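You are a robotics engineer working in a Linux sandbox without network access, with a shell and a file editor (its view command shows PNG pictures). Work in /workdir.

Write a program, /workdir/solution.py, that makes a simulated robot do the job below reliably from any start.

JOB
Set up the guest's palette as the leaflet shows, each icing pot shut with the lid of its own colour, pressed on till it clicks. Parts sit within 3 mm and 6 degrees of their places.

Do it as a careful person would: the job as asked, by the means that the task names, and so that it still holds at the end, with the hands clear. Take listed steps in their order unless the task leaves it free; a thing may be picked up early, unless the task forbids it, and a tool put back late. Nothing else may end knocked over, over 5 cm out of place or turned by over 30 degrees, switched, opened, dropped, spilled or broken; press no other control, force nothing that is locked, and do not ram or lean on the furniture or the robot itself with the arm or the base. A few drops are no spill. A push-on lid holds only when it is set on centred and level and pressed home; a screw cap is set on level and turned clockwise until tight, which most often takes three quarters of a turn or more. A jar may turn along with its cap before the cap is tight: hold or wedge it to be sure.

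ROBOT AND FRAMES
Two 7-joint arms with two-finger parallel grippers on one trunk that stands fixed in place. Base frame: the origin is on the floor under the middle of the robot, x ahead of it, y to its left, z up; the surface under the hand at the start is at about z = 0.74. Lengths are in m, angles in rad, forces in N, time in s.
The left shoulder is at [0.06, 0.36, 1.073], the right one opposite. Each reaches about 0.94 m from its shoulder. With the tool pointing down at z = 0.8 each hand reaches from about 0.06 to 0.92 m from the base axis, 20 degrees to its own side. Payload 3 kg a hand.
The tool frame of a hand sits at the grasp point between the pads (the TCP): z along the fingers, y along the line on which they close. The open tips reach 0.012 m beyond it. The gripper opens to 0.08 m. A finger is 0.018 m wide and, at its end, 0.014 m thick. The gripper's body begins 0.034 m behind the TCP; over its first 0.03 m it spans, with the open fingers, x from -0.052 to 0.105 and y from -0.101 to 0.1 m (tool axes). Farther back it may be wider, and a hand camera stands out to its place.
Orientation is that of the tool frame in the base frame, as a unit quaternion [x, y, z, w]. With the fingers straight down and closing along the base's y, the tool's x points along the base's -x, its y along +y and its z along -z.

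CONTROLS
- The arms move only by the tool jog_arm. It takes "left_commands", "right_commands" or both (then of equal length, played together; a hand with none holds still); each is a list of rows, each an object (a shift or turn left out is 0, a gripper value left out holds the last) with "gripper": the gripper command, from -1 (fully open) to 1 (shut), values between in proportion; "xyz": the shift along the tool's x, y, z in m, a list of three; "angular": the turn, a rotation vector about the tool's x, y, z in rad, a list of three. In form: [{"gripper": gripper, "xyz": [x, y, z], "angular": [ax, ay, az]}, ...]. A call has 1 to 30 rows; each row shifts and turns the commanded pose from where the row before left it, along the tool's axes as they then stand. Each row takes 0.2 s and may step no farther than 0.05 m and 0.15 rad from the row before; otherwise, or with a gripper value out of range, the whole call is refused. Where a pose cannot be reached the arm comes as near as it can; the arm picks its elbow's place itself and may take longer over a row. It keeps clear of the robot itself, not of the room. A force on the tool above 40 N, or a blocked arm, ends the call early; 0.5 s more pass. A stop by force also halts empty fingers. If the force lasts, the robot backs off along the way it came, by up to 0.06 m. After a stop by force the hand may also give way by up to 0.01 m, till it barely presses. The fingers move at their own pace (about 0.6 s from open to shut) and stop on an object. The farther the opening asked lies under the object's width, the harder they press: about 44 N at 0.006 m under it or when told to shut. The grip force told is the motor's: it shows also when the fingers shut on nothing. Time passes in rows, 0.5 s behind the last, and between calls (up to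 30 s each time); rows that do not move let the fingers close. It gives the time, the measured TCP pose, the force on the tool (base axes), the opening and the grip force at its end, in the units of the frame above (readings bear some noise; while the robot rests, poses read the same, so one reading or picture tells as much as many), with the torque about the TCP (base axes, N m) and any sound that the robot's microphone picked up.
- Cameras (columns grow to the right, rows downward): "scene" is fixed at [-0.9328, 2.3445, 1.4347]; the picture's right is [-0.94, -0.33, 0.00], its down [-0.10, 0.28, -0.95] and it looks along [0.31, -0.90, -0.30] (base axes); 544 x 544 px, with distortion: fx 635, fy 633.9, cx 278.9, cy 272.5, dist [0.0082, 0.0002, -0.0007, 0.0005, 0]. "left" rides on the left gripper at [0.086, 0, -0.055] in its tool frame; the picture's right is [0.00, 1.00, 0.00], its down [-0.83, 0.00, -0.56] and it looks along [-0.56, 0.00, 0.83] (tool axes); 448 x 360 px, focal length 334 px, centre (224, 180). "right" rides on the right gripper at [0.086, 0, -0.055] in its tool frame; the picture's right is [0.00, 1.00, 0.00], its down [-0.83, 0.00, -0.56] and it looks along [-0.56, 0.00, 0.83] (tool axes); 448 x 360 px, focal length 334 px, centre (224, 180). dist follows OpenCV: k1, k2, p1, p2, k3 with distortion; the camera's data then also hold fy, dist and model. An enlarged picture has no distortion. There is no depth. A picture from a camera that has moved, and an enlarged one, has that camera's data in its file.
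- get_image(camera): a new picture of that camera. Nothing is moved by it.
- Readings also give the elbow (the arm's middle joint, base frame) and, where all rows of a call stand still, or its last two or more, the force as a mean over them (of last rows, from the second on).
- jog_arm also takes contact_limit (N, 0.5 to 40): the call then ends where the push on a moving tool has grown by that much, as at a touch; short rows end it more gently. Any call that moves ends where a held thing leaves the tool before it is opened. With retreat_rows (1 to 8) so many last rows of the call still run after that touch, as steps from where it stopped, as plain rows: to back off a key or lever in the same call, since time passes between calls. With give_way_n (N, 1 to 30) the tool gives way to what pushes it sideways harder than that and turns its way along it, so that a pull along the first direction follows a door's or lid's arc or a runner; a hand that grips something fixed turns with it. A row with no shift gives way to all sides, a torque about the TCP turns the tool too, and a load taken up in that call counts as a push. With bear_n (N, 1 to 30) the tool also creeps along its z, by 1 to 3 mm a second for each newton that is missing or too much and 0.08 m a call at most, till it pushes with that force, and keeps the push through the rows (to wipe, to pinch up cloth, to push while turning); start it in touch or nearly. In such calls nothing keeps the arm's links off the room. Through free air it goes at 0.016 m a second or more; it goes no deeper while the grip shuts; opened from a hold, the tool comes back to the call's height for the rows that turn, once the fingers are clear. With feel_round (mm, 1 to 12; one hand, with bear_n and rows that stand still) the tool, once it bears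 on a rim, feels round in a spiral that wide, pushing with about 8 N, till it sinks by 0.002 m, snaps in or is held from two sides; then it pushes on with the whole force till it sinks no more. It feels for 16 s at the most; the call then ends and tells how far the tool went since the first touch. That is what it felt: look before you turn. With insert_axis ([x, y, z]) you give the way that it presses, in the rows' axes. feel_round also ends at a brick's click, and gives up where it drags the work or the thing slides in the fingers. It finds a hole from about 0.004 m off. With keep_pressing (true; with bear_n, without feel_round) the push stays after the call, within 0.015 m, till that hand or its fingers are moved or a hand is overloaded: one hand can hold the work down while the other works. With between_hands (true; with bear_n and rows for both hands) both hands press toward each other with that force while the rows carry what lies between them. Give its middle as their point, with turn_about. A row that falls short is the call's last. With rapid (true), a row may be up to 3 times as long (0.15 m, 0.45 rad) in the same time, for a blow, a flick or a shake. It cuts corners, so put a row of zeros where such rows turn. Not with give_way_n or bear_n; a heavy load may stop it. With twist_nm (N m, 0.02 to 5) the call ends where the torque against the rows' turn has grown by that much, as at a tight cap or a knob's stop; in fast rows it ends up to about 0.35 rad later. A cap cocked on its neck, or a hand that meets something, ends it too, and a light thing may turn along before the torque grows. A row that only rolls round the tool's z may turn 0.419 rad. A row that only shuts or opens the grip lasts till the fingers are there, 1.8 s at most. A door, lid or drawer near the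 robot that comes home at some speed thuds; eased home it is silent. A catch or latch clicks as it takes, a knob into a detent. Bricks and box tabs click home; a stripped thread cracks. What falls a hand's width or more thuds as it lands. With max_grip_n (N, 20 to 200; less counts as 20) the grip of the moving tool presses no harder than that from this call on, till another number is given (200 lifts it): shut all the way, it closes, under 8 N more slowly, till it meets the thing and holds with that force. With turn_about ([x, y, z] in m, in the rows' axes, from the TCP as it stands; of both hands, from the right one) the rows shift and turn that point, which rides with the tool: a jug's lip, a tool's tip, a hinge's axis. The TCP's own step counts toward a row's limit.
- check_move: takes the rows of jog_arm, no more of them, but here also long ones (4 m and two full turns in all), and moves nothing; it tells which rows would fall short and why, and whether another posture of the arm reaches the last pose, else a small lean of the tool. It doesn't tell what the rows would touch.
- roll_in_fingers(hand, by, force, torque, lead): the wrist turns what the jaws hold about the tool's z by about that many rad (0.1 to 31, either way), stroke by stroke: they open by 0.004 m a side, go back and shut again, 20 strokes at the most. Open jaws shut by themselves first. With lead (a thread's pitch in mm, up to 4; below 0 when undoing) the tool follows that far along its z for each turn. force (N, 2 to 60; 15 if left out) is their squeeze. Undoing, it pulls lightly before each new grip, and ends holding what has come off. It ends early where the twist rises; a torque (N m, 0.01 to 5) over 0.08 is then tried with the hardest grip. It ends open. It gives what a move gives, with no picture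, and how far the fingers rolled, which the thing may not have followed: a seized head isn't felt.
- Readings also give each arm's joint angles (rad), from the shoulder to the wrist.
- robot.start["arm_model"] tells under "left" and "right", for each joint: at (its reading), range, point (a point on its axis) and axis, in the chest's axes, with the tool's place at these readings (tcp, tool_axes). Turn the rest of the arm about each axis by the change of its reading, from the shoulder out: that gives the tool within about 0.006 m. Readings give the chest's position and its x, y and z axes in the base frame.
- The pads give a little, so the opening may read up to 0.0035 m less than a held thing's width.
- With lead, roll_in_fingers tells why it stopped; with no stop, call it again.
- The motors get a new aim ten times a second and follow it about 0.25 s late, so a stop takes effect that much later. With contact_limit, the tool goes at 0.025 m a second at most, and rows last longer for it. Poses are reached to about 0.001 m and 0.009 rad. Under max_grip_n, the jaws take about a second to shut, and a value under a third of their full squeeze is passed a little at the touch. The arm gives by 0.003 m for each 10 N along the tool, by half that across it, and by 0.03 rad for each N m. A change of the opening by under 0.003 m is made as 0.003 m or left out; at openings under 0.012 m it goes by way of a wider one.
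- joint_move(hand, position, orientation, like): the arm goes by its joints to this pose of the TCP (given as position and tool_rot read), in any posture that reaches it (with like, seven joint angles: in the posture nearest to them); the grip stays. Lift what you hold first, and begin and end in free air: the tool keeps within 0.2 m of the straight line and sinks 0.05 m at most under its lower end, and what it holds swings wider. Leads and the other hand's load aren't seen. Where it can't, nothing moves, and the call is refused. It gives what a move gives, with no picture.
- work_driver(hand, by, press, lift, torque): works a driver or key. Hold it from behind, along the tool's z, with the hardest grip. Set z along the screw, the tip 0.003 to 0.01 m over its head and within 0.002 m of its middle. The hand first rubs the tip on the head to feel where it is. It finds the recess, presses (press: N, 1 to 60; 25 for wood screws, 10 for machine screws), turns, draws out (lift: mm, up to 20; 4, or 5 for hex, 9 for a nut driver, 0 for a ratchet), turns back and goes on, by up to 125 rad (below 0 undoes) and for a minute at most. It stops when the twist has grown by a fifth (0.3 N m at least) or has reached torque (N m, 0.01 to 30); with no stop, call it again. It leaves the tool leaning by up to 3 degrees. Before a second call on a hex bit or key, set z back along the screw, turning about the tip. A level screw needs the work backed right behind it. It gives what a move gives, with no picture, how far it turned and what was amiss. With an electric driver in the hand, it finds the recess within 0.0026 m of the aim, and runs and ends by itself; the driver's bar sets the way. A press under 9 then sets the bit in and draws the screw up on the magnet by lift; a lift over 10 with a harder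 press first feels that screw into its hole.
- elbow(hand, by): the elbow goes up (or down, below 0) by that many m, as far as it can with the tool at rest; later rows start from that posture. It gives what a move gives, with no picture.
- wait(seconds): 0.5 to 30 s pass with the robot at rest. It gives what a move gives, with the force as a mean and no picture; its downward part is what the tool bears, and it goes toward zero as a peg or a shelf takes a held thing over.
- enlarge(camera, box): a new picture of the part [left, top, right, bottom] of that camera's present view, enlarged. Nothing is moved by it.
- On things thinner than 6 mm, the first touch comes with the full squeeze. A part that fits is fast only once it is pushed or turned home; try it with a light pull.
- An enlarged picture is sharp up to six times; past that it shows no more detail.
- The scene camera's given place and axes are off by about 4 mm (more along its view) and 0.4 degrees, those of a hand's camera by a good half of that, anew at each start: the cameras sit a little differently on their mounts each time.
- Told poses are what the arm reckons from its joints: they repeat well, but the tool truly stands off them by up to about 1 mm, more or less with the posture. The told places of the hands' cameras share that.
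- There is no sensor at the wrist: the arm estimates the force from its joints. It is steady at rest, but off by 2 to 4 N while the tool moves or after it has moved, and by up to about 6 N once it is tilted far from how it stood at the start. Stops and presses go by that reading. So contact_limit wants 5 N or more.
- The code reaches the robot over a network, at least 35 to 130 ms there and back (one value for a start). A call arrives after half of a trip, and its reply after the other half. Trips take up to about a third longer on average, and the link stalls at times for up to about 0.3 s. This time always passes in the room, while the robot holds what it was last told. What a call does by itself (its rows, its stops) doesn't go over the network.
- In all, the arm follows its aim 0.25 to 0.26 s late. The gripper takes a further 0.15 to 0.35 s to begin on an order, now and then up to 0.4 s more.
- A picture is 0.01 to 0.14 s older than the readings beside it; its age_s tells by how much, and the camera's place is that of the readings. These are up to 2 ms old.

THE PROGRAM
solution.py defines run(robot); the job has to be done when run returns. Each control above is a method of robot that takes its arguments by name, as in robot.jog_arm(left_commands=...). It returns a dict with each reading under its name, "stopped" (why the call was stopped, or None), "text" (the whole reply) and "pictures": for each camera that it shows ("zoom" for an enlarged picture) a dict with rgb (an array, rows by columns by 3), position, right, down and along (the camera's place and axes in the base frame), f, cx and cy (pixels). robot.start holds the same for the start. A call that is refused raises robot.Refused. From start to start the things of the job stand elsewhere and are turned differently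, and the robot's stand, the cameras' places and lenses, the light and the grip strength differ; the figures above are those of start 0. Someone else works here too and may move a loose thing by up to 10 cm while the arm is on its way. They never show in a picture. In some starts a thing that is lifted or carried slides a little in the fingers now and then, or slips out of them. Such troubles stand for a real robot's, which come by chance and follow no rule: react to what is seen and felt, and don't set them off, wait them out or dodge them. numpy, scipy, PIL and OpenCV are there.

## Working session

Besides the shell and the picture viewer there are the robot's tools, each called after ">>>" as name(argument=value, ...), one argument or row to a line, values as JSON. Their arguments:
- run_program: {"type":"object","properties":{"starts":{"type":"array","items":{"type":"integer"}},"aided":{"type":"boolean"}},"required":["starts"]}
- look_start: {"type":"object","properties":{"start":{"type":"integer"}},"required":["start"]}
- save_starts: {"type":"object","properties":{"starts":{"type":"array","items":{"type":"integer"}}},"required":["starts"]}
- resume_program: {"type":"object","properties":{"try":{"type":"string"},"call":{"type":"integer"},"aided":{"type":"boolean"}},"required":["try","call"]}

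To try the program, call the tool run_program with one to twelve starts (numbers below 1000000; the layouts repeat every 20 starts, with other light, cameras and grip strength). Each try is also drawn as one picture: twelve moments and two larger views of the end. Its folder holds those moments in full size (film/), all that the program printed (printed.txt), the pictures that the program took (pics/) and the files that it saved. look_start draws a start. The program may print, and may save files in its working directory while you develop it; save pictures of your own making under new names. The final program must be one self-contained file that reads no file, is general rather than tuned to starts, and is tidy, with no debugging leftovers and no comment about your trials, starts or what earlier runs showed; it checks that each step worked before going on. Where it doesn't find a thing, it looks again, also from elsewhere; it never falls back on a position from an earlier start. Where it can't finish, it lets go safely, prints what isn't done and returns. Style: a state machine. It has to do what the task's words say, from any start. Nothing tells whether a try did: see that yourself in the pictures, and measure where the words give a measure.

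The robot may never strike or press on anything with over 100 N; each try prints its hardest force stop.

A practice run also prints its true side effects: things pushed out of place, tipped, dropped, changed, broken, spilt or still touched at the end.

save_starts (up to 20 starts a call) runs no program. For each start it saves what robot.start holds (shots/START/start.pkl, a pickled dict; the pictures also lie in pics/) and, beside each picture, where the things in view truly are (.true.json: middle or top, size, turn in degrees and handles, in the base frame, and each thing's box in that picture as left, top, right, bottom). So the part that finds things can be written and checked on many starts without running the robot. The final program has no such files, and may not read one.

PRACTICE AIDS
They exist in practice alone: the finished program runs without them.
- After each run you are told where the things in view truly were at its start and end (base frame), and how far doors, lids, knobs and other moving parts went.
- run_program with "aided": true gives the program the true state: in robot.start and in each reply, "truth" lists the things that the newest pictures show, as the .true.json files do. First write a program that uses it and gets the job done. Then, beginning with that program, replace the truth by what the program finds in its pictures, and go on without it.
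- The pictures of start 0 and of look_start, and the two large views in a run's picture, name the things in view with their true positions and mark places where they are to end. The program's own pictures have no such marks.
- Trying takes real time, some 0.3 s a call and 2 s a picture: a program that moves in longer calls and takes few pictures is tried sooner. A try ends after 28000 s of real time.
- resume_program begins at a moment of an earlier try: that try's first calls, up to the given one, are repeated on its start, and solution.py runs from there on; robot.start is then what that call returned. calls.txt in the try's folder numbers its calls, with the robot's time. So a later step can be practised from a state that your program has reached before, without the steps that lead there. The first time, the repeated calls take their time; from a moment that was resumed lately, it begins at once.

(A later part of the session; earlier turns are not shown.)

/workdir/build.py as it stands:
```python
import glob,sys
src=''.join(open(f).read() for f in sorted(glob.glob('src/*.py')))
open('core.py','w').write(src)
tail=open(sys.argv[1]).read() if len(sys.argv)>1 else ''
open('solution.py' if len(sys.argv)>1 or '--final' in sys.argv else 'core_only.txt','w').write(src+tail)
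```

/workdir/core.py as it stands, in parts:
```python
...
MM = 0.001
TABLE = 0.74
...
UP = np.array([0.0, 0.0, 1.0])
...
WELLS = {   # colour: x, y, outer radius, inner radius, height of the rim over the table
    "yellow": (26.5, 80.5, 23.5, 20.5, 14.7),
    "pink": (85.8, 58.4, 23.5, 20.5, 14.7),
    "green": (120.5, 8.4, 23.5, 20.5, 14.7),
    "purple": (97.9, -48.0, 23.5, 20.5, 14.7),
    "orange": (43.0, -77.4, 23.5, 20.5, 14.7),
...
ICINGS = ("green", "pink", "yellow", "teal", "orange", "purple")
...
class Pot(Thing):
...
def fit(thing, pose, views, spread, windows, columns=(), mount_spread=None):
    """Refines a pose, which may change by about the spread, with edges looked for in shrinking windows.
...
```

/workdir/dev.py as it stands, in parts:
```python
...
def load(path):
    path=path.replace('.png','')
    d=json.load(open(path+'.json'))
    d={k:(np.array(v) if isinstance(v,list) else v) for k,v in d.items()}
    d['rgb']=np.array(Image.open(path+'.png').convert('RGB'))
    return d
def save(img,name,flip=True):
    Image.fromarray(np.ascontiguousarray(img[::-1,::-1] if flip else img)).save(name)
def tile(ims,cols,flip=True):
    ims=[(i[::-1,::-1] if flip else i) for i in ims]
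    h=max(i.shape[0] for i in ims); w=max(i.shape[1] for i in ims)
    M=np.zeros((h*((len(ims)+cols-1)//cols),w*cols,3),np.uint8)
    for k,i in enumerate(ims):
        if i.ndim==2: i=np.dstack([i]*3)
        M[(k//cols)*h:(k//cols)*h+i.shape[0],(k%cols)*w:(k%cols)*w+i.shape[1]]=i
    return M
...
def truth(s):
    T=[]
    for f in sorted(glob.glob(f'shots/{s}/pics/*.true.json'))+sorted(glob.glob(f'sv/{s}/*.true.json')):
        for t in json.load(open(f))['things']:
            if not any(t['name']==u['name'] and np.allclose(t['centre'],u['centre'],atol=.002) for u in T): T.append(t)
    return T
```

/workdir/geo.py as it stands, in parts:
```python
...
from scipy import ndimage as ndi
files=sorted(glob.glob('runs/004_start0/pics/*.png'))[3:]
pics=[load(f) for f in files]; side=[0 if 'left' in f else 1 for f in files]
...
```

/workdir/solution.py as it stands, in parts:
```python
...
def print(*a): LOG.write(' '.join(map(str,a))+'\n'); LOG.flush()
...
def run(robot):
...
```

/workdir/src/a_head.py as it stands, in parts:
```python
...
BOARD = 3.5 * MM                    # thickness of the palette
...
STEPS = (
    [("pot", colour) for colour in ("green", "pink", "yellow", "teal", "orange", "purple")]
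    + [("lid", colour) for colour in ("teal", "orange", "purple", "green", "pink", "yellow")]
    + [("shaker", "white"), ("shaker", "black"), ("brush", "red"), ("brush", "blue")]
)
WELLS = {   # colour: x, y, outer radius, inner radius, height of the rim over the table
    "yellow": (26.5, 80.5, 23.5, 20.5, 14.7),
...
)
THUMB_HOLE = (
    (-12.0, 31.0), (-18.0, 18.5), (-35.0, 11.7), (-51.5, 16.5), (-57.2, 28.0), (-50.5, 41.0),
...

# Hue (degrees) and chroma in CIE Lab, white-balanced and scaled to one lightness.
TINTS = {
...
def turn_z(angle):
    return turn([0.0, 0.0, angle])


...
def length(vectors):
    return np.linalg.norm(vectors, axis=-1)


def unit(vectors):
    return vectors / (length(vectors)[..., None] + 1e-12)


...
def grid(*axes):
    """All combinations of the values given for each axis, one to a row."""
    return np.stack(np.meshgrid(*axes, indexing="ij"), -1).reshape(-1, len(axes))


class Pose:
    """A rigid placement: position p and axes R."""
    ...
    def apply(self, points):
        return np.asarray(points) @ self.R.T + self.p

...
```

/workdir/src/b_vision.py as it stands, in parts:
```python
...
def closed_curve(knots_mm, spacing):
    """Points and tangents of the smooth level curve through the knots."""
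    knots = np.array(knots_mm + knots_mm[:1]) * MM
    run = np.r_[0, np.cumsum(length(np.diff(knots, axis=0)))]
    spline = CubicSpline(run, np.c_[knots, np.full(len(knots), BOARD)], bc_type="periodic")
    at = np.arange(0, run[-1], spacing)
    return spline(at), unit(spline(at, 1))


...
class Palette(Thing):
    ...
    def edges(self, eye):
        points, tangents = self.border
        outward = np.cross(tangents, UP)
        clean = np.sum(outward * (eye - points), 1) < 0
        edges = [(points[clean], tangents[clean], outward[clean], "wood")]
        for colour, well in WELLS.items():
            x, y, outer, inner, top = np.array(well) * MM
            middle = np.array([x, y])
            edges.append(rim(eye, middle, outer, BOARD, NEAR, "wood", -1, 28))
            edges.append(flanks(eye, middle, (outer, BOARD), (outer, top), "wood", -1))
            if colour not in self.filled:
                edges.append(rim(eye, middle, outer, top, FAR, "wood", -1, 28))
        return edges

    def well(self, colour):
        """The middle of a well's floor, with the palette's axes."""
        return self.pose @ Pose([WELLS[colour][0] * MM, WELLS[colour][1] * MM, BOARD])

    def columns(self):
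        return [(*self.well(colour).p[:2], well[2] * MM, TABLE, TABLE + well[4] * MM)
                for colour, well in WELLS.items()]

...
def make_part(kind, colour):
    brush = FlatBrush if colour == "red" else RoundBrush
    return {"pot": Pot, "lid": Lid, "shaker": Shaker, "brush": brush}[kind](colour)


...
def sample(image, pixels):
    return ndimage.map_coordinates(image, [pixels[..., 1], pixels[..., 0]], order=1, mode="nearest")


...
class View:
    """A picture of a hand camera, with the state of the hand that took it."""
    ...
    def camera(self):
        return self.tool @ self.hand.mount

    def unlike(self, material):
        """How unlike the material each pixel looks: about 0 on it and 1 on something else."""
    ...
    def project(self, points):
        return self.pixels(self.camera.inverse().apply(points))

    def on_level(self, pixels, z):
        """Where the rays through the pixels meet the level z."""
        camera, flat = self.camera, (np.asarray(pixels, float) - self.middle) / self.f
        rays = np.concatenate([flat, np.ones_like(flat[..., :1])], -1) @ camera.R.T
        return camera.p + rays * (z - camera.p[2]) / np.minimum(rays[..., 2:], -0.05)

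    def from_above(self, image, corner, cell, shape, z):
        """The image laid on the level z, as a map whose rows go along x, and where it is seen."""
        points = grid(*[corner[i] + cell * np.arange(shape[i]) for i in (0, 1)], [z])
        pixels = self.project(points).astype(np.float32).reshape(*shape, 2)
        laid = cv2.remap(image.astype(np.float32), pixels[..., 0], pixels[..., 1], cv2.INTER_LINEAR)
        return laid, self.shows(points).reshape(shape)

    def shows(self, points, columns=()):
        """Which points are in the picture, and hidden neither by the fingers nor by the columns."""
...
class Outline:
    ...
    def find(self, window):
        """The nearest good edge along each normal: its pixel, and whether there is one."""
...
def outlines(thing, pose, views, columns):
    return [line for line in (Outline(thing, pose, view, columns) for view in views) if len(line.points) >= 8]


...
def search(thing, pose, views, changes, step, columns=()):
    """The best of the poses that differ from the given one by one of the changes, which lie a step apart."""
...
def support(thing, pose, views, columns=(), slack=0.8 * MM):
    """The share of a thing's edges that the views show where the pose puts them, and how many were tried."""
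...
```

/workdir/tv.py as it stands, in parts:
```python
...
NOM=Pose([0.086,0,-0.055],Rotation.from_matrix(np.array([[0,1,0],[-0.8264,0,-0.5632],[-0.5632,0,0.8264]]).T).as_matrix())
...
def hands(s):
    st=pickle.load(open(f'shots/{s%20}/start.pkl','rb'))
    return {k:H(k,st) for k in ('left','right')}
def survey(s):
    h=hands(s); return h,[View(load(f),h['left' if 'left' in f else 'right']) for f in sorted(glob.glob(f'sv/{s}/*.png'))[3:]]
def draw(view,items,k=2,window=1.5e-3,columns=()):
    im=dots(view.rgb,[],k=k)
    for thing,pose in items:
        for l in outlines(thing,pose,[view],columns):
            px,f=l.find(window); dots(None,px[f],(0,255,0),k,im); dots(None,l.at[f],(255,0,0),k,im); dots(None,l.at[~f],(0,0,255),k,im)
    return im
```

View /workdir/v/a.png

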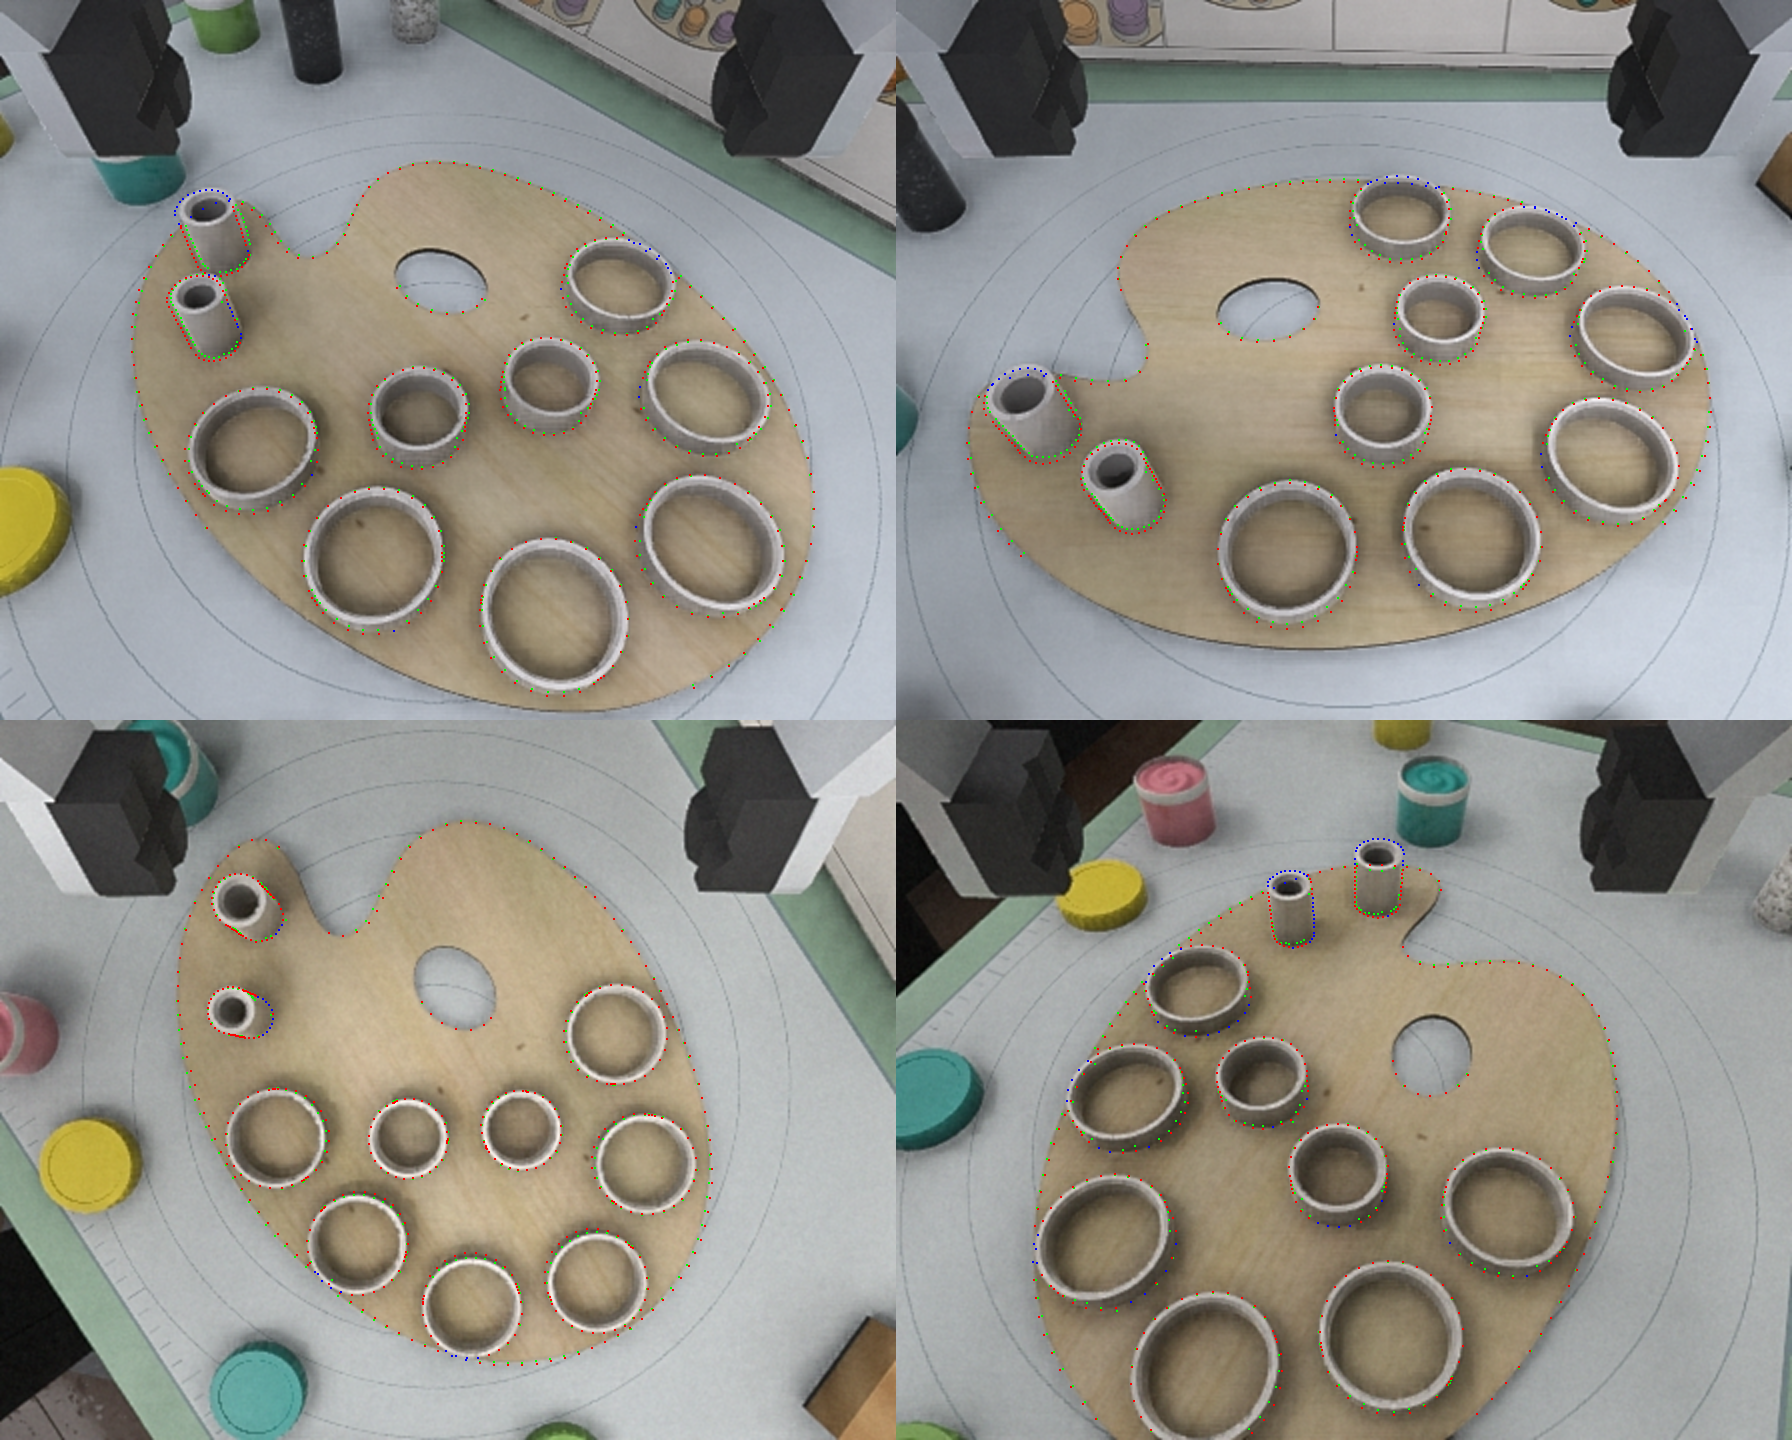

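```bash
cd /workdir && cat > refine_pal.py <<'E'
from tv import *
h=hands(0)
files=sorted(glob.glob('runs/004_start0/pics/*.png'))[3:]
V=[View(load(f),h['left' if 'left' in f else 'right']) for f in files]
P=Palette()
for it in range(3):
  rec=[]
  for side in h:
    vs=[v for v in V if v.hand.side==side]; h[side].mount=h[side].told_mount
    p=fit(P,Pose([.52,-.045,TABLE],turn_z(-np.pi/2)),vs,[.01,.01,0,0,0,.1],[5e-3,3e-3,1.5e-3,1e-3],mount_spread=[.003]*3+[.005]*3)
    print(side,p.p*1000,np.degrees(p.yaw),(h[side].mount.p-NOM.p)*1000,support(P,p,vs))
    for v in vs:
        q=fit(P,p,[v],[.001,.001,.0005,.001,.001,.01],[1.5e-3,1e-3])
        l=outlines(P,q,[v],())[0]; px,f=l.find(1.5e-3)
        r=((px-l.at)*l.normals).sum(1)
        J=np.array([((v.project(q.apply(l.points+e*1e-3))-l.at)*l.normals).sum(1) for e in np.eye(3)]).T
        rec.append(np.c_[l.points*1000,J,r][f])
  R=np.vstack(rec); X,J,r=R[:,:3],R[:,3:6],R[:,6]
  used=np.zeros(len(R),bool)
  def solve(A,b,lam=1e-3):
    w=np.ones(len(b))
    for _ in range(5):
        x=np.linalg.solve(A.T@(A*w[:,None])+lam*np.eye(A.shape[1]),A.T@(w*b)); w=1/(1+((A@x-b)/.4)**2)
    return x,np.median(abs(A@x-b))
  for c,w in C.WELLS.items():
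    d=X[:,:2]-w[:2]; rr=length(d); m=abs(rr-w[2])<1e-3; used|=m
    A=np.c_[J[m,0],J[m,1],(J[m,:2]*unit(d[m])).sum(1),J[m,2]*(X[m,2]>w[4]-.01)]
    x,e=solve(A,r[m]); C.WELLS[c]=(round(w[0]+x[0],1),round(w[1]+x[1],1),round(w[2]+x[2],1),w[3],round(w[4]+x[3],1))
    if it==2: print(c,tuple(map(float,C.WELLS[c])),x,e)
  new=[]
  for name in ('OUTLINE','THUMB_HOLE'):
    K=np.array(getattr(C,name)); pts,tg=closed_curve(getattr(C,name),7e-3); pts*=1000
    d,i=cKDTree(pts).query(X); m=(d<.01)&~used; nrm=np.cross(tg,UP)[:,:2]
    kn=nrm[cKDTree(pts[:,:2]).query(K)[1]]
    KK=np.r_[K,K[:1]]; run=np.r_[0,np.cumsum(length(np.diff(KK,axis=0)))]; E=np.eye(len(K)); B=CubicSpline(run,np.r_[E,E[:1]],bc_type='periodic')(np.arange(0,run[-1],7))
    A=B[i[m]]*(J[m,:2]@kn.T); x,e=solve(A,r[m],1)
    K=np.round(K+kn*x[:,None],1); setattr(C,name,tuple(map(tuple,K.tolist())))
    if it==2: print(name,getattr(C,name),e,abs(x).max())
  Palette.border=[np.vstack(pair) for pair in zip(closed_curve(C.OUTLINE,7*MM),closed_curve(C.THUMB_HOLE,7*MM))]
E
python refine_pal.py
```

```text
left [520.48 -45.13 740.  ] -90.18578852513268 [-1.81  0.83  4.05] (np.float64(0.8095921295347407), 4879)
right [519.41 -44.68 740.  ] -89.79249969112938 [ 0.56 -2.38 -1.35] (np.float64(0.8151105651105651), 4884)
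left [520.49 -45.12 740.  ] -90.18977268871235 [-1.61  0.71  4.2 ] (np.float64(0.8616868458854915), 4873)
right [519.39 -44.69 740.  ] -89.81421748241151 [ 0.96 -2.29 -1.15] (np.float64(0.8657786885245902), 4880)
left [520.48 -45.11 740.  ] -90.1942276162594 [-1.49  0.71  4.32] (np.float64(0.8614532019704434), 4872)
right [519.37 -44.68 740.  ] -89.80230361786185 [ 1.09 -2.3  -1.03] (np.float64(0.8668305675066584), 4881)
yellow (26.6, 80.8, 23.3, 20.5, 14.5) [ 0.05  0.02 -0.   -0.09] 0.3006659813795083
pink (86.2, 58.6, 23.4, 20.5, 14.4) [ 0.06  0.07  0.07 -0.18] 0.324136516248661
green (121.0, 8.5, 23.3, 20.5, 14.5) [ 0.05 -0.02 -0.01 -0.15] 0.47498536701515387
purple (98.2, -47.9, 23.3, 20.5, 14.6) [ 0.09 -0.03  0.02 -0.1 ] 0.3930496240146917
orange (43.2, -77.6, 23.3, 20.5, 14.7) [ 0.    0.03 -0.02 -0.09] 0.38591790298038947
teal (-20.4, -82.4, 23.3, 20.5, 14.7) [-0.03 -0.   -0.02 -0.09] 0.34818551944295617
black (39.9, 17.8, 18.5, 15.5, 17.2) [ 0.04  0.04  0.01 -0.11] 0.2395438017431045
white (14.0, -29.2, 18.7, 15.5, 17.1) [ 0.01  0.01  0.05 -0.09] 0.19980188088345407
red (-116.8, -32.7, 11.8, 8.0, 33.9) [-0.03  0.    0.03 -0.1 ] 0.21848683606799305
blue (-77.7, -62.7, 10.2, 6.5, 33.7) [-0.02 -0.05  0.03 -0.08] 0.2481508216575412
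OUTLINE ((151.6, 10.0), (145.3, 39.7), (124.1, 71.6), (82.4, 98.5), (30.0, 111.3), (-20.0, 112.9), (-62.3, 103.5), (-93.6, 86.3), (-106.8, 57.4), (-98.7, 31.8), (-89.5, 16.4), (-85.2, 3.8), (-89.4, -6.9), (-102.5, -9.2), (-120.1, -6.0), (-138.6, -5.6), (-148.4, -11.3), (-150.8, -22.5), (-144.0, -47.6), (-120.0, -77.0), (-75.7, -102.7), (-20.1, -113.0), (37.9, -107.5), (95.1, -84.8), (129.1, -55.3), (146.2, -22.3)) 0.1417814082226651 0.0437211621595741
THUMB_HOLE ((-12.0, 31.0), (-17.9, 18.4), (-35.0, 11.5), (-51.7, 16.3), (-57.5, 28.0), (-50.5, 40.9), (-34.0, 46.8), (-18.6, 42.7)) 0.14174023333074376 0.09312809384452164
```

```bash
cd /workdir && python - <<'E'
import re
s=open('src/a_head.py').read()
a=s.index('WELLS = {'); b=s.index('# Hue (degrees)')
s=s[:a]+'''WELLS = {   # colour: x, y, outer radius, height of the rim over the table
    "yellow": (26.6, 80.7, 23.3, 14.7), "pink": (86.0, 58.5, 23.3, 14.7), "green": (120.8, 8.5, 23.3, 14.7),
    "purple": (98.1, -48.0, 23.3, 14.7), "orange": (43.1, -77.5, 23.3, 14.7), "teal": (-20.4, -82.4, 23.3, 14.7),
    "black": (39.9, 17.8, 18.5, 17.4), "white": (14.0, -29.2, 18.5, 17.4),
    "red": (-116.8, -32.7, 11.8, 33.8), "blue": (-77.7, -62.6, 10.2, 33.8),
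}
OUTLINE = (
    (151.6, 10.0), (145.3, 39.7), (124.1, 71.6), (82.4, 98.5), (30.0, 111.3), (-20.0, 112.9), (-62.3, 103.5),
    (-93.6, 86.3), (-106.8, 57.4), (-98.7, 31.8), (-89.5, 16.4), (-85.2, 3.8), (-89.4, -6.9), (-102.5, -9.2),
    (-120.1, -6.0), (-138.6, -5.6), (-148.4, -11.3), (-150.8, -22.5), (-144.0, -47.6), (-120.0, -77.0),
    (-75.7, -102.7), (-20.1, -113.0), (37.9, -107.5), (95.1, -84.8), (129.1, -55.3), (146.2, -22.3),
)
THUMB_HOLE = (
    (-12.0, 31.0), (-17.9, 18.4), (-35.0, 11.5), (-51.7, 16.3), (-57.5, 28.0), (-50.5, 40.9), (-34.0, 46.8),
    (-18.6, 42.7),
)

'''+s[b:]
open('src/a_head.py','w').write(s)
s=open('src/b_vision.py').read()
s=s.replace('x, y, outer, inner, top = np.array(well)','x, y, outer, top = np.array(well)').replace('TABLE + well[4] * MM','TABLE + well[3] * MM')
open('src/b_vision.py','w').write(s)
E
cat > src/c_find.py <<'E'
# ---------------------------------------------------------------- finding things

WORK_CORNER, WORK_SIZE = np.array([0.15, -0.8]), np.array([0.95, 1.5])     # the part of the table that is searched
FLAT_SPREAD = (0.02, 0.02, 0, 0, 0, 0)


def shifts(reach, step):
    """Level shifts up to the reach, as changes of a pose."""
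    steps = np.arange(-reach, reach + step / 2, step)
    return grid(steps, steps, [0], [0], [0], [0])


def spot_palette(palette, views, columns=()):
    """Looks for the palette's outline all over the table, at every turn; gives its pose or None."""
    cell, half = 4 * MM, 45
    shape = tuple((WORK_SIZE / cell).astype(int))
    votes, counts = np.zeros(shape, np.float32), np.zeros(shape, np.float32)
    for view in views:
        wood, seen = view.from_above(view.unlike("wood") < 0.45, WORK_CORNER, cell, shape, TABLE + BOARD)
        votes += (2 * wood - 1) * seen
        counts += seen
    votes /= np.maximum(counts, 1)
    best = (-np.inf, None)
    for yaw in np.radians(np.arange(0, 360, 4)):
        def drawn(knots):
            corners = (np.array(knots) * MM @ turn_z(yaw)[:2, :2].T / cell + half)[:, ::-1]
            return cv2.fillPoly(np.zeros((2 * half + 1,) * 2, np.float32), [np.rint(corners).astype(np.int32)], 1)
        board = drawn(OUTLINE) - drawn(THUMB_HOLE)
        scores = cv2.filter2D(votes, -1, 2 * board - cv2.dilate(board, np.ones((11, 11))))
        if scores.max() > best[0]:
            place = WORK_CORNER + cell * np.array(np.unravel_index(scores.argmax(), shape))
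            best = (scores.max(), Pose([*place, TABLE], turn_z(yaw)))
    steps = np.arange(-8, 9, 2) * MM
    pose = search(palette, best[1], views, grid(steps, steps, [0], [0], [0], np.arange(-4, 5) * 0.02), 3 * MM, columns)
    pose = fit(palette, pose, views, (0.02, 0.02, 0, 0, 0, 0.1), (5 * MM, 3 * MM), columns)
    share, count = support(palette, pose, views, columns, 3 * MM)
    return pose if share > 0.55 and count > 100 else None


def blob_places(part, view, z):
    """Where patches of the part's colour and about its size would stand."""
    mask = cv2.morphologyEx((view.unlike(part.colour) < 0.42).astype(np.uint8), cv2.MORPH_OPEN, np.ones((3, 3)))
    _, _, boxes, middles = cv2.connectedComponentsWithStats(mask)
    level = z + {"pot": 26 * MM, "lid": 8 * MM, "brush": 58 * MM}[part.kind]
    places = view.on_level(middles[1:], level)
    areas = boxes[1:, cv2.CC_STAT_AREA] * (length(places - view.camera.p) / view.f / MM) ** 2
    least, most = (60, 1600) if part.kind == "brush" else (500, 5000)
    inside = np.all((places[:, :2] > WORK_CORNER) & (places[:, :2] < WORK_CORNER + WORK_SIZE), 1)
    return [place[:2] for place in places[(areas > least) & (areas < most) & inside]]


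def hole_pattern(angle):
    """A shaker's top at a cell a mm: six dark holes, with zero mean and unit length."""
    cells = grid(np.arange(-12, 13), np.arange(-12, 13)) @ [1, 1j]
    holes = 8 * np.exp(1j * (angle + np.arange(6) * np.pi / 3))
    pattern = -np.exp(-np.abs(cells[:, None] - holes) ** 2 / 4).sum(1)
    disc = np.abs(cells) < 12.3
    return unit((pattern - pattern[disc].mean()) * disc).reshape(25, 25).astype(np.float32)


def cap_likeness(shaker, view, corner, shape, z):
    """How much each mm of a level map looks like the middle of the shaker's cap, up to 1."""
    light, seen = view.from_above(view.light, corner, MM, shape, z + shaker.height)
    disc = (hole_pattern(0) != 0).astype(np.float32)
    mean = cv2.filter2D(light, -1, disc / disc.sum())
    energy = cv2.filter2D(light ** 2, -1, disc) - disc.sum() * mean ** 2
    sign, plausible = (1, mean > 45) if shaker.colour == "white" else (-1, mean < 40)
    match = np.max([cv2.filter2D(light, -1, sign * hole_pattern(a)) for a in np.radians(np.arange(0, 60, 10))], 0)
    whole = cv2.erode(seen.astype(np.uint8), disc.astype(np.uint8)) > 0
    return match / np.sqrt(np.maximum(energy, 0) + disc.sum()) * plausible * whole


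def cap_places(shaker, view, z):
    corners = view.on_level(grid([0, view.size[0]], [0, view.size[1]]), z + shaker.height)[:, :2]
    low = np.maximum(corners.min(0), WORK_CORNER)
    shape = tuple(((np.minimum(corners.max(0), WORK_CORNER + WORK_SIZE) - low) / MM).astype(int))
    if min(shape) < 30:
        return []
    likeness = cap_likeness(shaker, view, low, shape, z)
    return list(low + MM * np.argwhere((likeness > 0.6) & (likeness == ndimage.maximum_filter(likeness, 21))))


def check_cap(shaker, place, z, views, columns, reach):
    half = int(reach / MM) + 14
    corner, places, scores = np.array(place) - half * MM, [], []
    for view in views:
        top = np.r_[place, z + shaker.height] + grid([-0.01, 0.01], [-0.01, 0.01], [0])
        if view.shows(top, columns).all():
            likeness = cap_likeness(shaker, view, corner, (2 * half + 1,) * 2, z)[13:-13, 13:-13]
            scores.append(likeness.max())
            if likeness.max() > 0.55:
                peak = np.maximum(likeness - 0.8 * likeness.max(), 0)
                places.append(corner + MM * (np.array(ndimage.center_of_mass(peak)) + 13))
    if not places:
        return None, 0.0
    place = np.median(places, 0)
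    agreeing = np.sum(length(np.array(places) - place) < 3 * MM)
    return (Pose([*place, z]), agreeing) if agreeing >= 0.6 * len(scores) else (None, 0.0)


def check_standing(part, place, z, views, columns, reach):
    """Fits the part upright on the level z, within reach of the place; gives its pose or None, and the evidence."""
    if part.kind == "shaker":
        return check_cap(part, place, z, views, columns, reach)
    pose = search(part, Pose([*place, z]), views, shifts(reach, 2 * MM), 2 * MM, columns)
    lean = 0.02 if part.kind == "brush" else 0
    pose = fit(part, pose, views, (0.02, 0.02, 0, lean, lean, 0), (2.5 * MM, 1.5 * MM, MM), columns)
    share, count = support(part, pose, views, columns)
    return (pose, share * count) if share > 0.6 and count >= 25 else (None, 0.0)


def spot_standing(part, z, views, columns_at):
    """Looks for the part in all that the views show; gives its best pose or None."""
    places = []
    for view in views:
        for place in (cap_places(part, view, z) if part.kind == "shaker" else blob_places(part, view, z)):
            if all(length(place - known) > 8 * MM for known in places):
                places.append(place)
    reach = {"shaker": 4 * MM, "brush": 20 * MM}.get(part.kind, 12 * MM)
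    checked = [check_standing(part, place, z, views, columns_at(place), reach) for place in places]
    return max(checked, key=lambda result: result[1], default=(None, 0.0))[0]


E
cat > t_find.py <<'E'
from tv import *
import sys,time
NAME={'pot':'icing pot','lid':'pot lid','shaker':'sprinkle shaker'}
for s in map(int,sys.argv[1:]):
    t=time.time(); h,V=survey(s); T=truth(s); P=Palette()
    st=pickle.load(open(f'shots/{s}/start.pkl','rb'))
    p0=spot_palette(P,[View(st['pictures'][k],h[k]) for k in h])
    p=spot_palette(P,V); tp=[t for t in T if t['name']=='welled palette'][0]
    for side in h:
        vs=[v for v in V if v.hand.side==side]
        fit(P,Pose([*tp['centre'][:2],TABLE],turn_z(np.radians(tp['yaw']))),vs,[.0005,.0005,0,0,0,.01],[5e-3,3e-3,1.5e-3,1e-3],mount_spread=[.003]*3+[.005]*3)
    out=f"{s} pal {None if p0 is None else np.round((p0.p-tp['centre'])[:2]*1000)} {np.round((p.p-tp['centre'])[:2]*1000)} {np.degrees(p.yaw)-tp['yaw']:.1f} |"
    for kind,col in STEPS:
        q=make_part(kind,col); z=TABLE+(.004 if kind=='brush' else 0)
        cols=(lambda pl:[(*pl,.05,TABLE,TABLE+.033)]) if kind=='brush' else (lambda pl:[])
        r=spot_standing(q,z,V,cols)
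        if r is None: out+=f' MISSING-{col}-{kind}'; continue
        nm=NAME.get(kind) or ('flat brush' if col=='red' else 'round brush')
        c=r.apply(UP*q.height/2)
        d=min([length(c[:2]-t['centre'][:2]) for t in T if t['name']==nm] or [9])
        sh=support(q,r,V,cols(r.p[:2]))[0]
        out+=f" {d*1000:.1f}/{sh*100:.0f}" if d<.02 else f" ?/{sh*100:.0f}"
    print(out,'%.0fs'%(time.time()-t),flush=True)
E
python build.py; (python t_find.py 0 1 2 3 4 5 6 7 8 9 > o1.txt 2>&1 &  sleep 2; python t_find.py 10 11 12 13 14 15 16 17 18 19 > o2.txt 2>&1; wait); cat o1.txt o2.txt
```

```text
0 pal [ 1. -1.] [-1.  2.] -0.0 | 0.5/62 0.2/62 MISSING-yellow-pot MISSING-teal-pot 0.5/74 MISSING-purple-pot ?/94 0.9/86 1.0/100 0.9/100 0.4/98 0.3/100 0.5/84 0.4/73 1.7/80 0.7/71 19s
1 pal [0. 1.] [1. 1.] 0.1 | MISSING-green-pot 0.5/74 0.9/63 MISSING-teal-pot MISSING-orange-pot MISSING-purple-pot ?/91 1.5/88 2.1/84 0.9/100 0.4/89 0.8/100 0.4/74 0.4/60 2.6/76 1.1/68 18s
2 pal None [2. 1.] 0.0 | MISSING-green-pot MISSING-pink-pot MISSING-yellow-pot MISSING-teal-pot MISSING-orange-pot MISSING-purple-pot 1.0/99 ?/100 0.8/100 ?/100 ?/100 0.9/100 0.7/26 0.7/75 3.7/80 1.4/79 20s
3 pal [ 1. -3.] [-2. -1.] 0.0 | MISSING-green-pot 1.3/70 1.2/61 MISSING-teal-pot MISSING-orange-pot MISSING-purple-pot ?/96 0.5/100 1.3/89 0.6/100 1.0/100 1.0/100 0.4/66 0.7/76 2.8/76 1.0/68 21s
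4 pal None [-1. -0.] -0.1 | MISSING-green-pot ?/67 MISSING-yellow-pot MISSING-teal-pot 0.6/68 MISSING-purple-pot 0.7/100 1.0/100 1.0/99 ?/100 0.7/99 0.7/96 0.5/70 0.7/68 3.4/73 1.6/73 20s
5 pal [2. 1.] [-1.  0.] -0.3 | 1.0/71 0.8/61 MISSING-yellow-pot 0.3/62 1.4/68 MISSING-purple-pot ?/100 0.5/100 0.3/91 1.1/96 1.0/97 0.3/100 0.7/39 1.0/63 2.7/73 0.5/71 21s
6 pal [1. 2.] [0. 1.] -0.1 | MISSING-green-pot 0.7/69 0.6/67 MISSING-teal-pot 1.3/78 MISSING-purple-pot ?/100 0.7/94 0.8/100 0.7/92 0.2/99 0.4/100 0.7/72 0.7/89 3.5/73 1.6/74 23s
7 pal [-4.  2.] [-3.  3.] -0.0 | 0.9/62 1.0/69 0.5/65 0.2/77 MISSING-orange-pot MISSING-purple-pot ?/88 0.4/99 0.9/100 1.0/100 0.6/100 0.4/100 0.8/99 0.4/72 2.6/79 1.3/74 20s
8 pal [-0.  2.] [-1.  2.] -0.5 | 0.6/74 MISSING-pink-pot MISSING-yellow-pot 0.5/69 MISSING-orange-pot MISSING-purple-pot ?/99 0.9/84 1.4/100 1.2/97 0.6/100 1.6/100 0.2/50 0.4/68 1.6/68 MISSING-blue-brush 17s
9 pal [2. 4.] [4. 1.] 0.4 | 0.9/65 MISSING-pink-pot MISSING-yellow-pot 0.4/70 0.8/61 MISSING-purple-pot 1.1/93 ?/87 0.5/79 0.8/97 ?/97 0.2/100 2.2/74 ?/77 3.3/74 1.0/72 22s
10 pal [ 5. -4.] [-0. -1.] -0.2 | 1.0/65 0.7/63 MISSING-yellow-pot MISSING-teal-pot 0.7/77 MISSING-purple-pot 0.8/100 0.6/100 ?/92 0.2/97 ?/100 ?/100 0.6/100 0.7/69 3.4/74 1.2/74 20s
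11 pal [0. 0.] [0. 1.] -0.0 | 0.4/61 0.1/66 0.2/60 MISSING-teal-pot 0.9/70 MISSING-purple-pot ?/100 1.0/100 0.9/94 1.1/99 0.2/97 0.6/91 0.8/99 0.4/66 2.6/74 2.0/71 21s
12 pal None [-0. -0.] -0.4 | 0.3/63 0.7/71 0.2/61 MISSING-teal-pot 0.4/61 MISSING-purple-pot ?/100 1.3/88 ?/100 1.1/100 0.7/100 1.1/100 0.6/54 0.3/68 3.1/72 1.2/69 18s
13 pal None [0. 1.] 0.1 | 0.4/63 0.1/76 0.4/64 0.4/72 0.7/76 MISSING-purple-pot ?/93 1.1/100 0.9/82 0.8/93 1.0/100 0.6/100 0.4/46 0.1/82 2.3/74 1.4/79 20s
14 pal [0. 1.] [0. 0.] -0.0 | MISSING-green-pot MISSING-pink-pot MISSING-yellow-pot MISSING-teal-pot MISSING-orange-pot MISSING-purple-pot ?/98 0.5/75 1.9/79 1.3/84 2.0/83 0.8/95 1.3/42 1.4/60 3.2/67 1.6/66 18s
15 pal [-5.  0.] [-0. -1.] -0.3 | 0.5/76 0.9/65 0.5/73 0.9/62 MISSING-orange-pot MISSING-purple-pot ?/100 1.2/100 0.8/76 0.6/97 1.1/100 1.2/100 0.5/73 0.8/78 3.6/73 0.5/76 21s
16 pal [1. 1.] [0. 0.] 0.6 | MISSING-green-pot MISSING-pink-pot MISSING-yellow-pot 0.7/73 0.7/67 MISSING-purple-pot ?/100 0.4/99 1.4/77 1.2/98 1.3/100 1.0/100 0.3/4 0.2/74 4.6/72 1.4/72 23s
17 pal [-1. -2.] [-1. -2.] -0.1 | MISSING-green-pot 0.7/69 MISSING-yellow-pot MISSING-teal-pot MISSING-orange-pot MISSING-purple-pot 0.3/83 0.5/97 1.5/74 0.7/85 ?/95 0.5/95 1.3/94 0.2/66 2.4/77 0.6/68 21s
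18 pal None [ 2. -0.] 0.2 | MISSING-green-pot MISSING-pink-pot MISSING-yellow-pot MISSING-teal-pot 0.7/72 MISSING-purple-pot ?/100 0.6/100 0.4/78 1.8/83 0.2/100 1.7/100 0.4/83 1.0/66 2.5/72 1.1/78 18s
19 pal [ 3. -1.] [ 3. -2.] -0.2 | 0.6/72 0.6/69 MISSING-yellow-pot MISSING-teal-pot 1.5/71 MISSING-purple-pot ?/99 0.9/100 1.8/84 0.9/100 1.0/100 1.2/98 0.3/39 0.4/85 2.9/76 1.9/81 20s
```

```bash
cd /workdir && python - <<'E'
from tv import *
ims=[]
def crop(v,items,P,r=40,k=4,**kw):
    im=draw(v,items,k,**kw); u,w=(v.project(P)*k).astype(int); im=np.pad(im,((400,400),(400,400),(0,0)))
    return im[400+w-r*k:400+w+r*k,400+u-r*k:400+u+r*k]
for s in (2,0):
    h,V=survey(s); T=truth(s); P=Palette(); tp=[t for t in T if t['name']=='welled palette'][0]
    for side in h:
        vs=[v for v in V if v.hand.side==side]
        fit(P,Pose([*tp['centre'][:2],TABLE],turn_z(np.radians(tp['yaw']))),vs,[.0005,.0005,0,0,0,.01],[5e-3,3e-3,1.5e-3,1e-3],mount_spread=[.003]*3+[.005]*3)
    for t in T:
        if t['name']!='icing pot': continue
        c=np.array(t['centre'])
        v=next(v for v in V if v.shows(c+grid([-.02,.02],[-.02,.02],[0])).all())
        col=min(ICINGS,key=lambda k:sample(v.unlike(k),v.project(c[None]+UP*.014))[0])
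        q=Pot(col); p=fit(q,Pose([*c[:2],TABLE]),[v],FLAT_SPREAD,[2e-3,1e-3])
        ims.append(crop(v,[(q,p)],c,30,5))
h=hands(0); h['left'].mount=Pose(NOM.p+[-.0016,.0007,.004],NOM.R)
a=tile(ims,6)
v=View(load('runs/007_start0/pics/004_left'),h['left']); q=Pot('teal'); p=fit(q,Pose([.489,.148,TABLE]),[v],FLAT_SPREAD,[4e-3,2e-3,1e-3])
b=[crop(v,[(q,p)],p.p+UP*.017,75,4)]
b.append(cv2.resize(np.dstack([np.clip(v.unlike('teal')*180,0,255).astype(np.uint8)]*3)[130:280,150:300],(600,600)))
save(np.vstack([a,np.pad(tile(b,2),((0,0),(0,600),(0,0)))]),'v/a.png',False)
E
```

```text
(no output)
```

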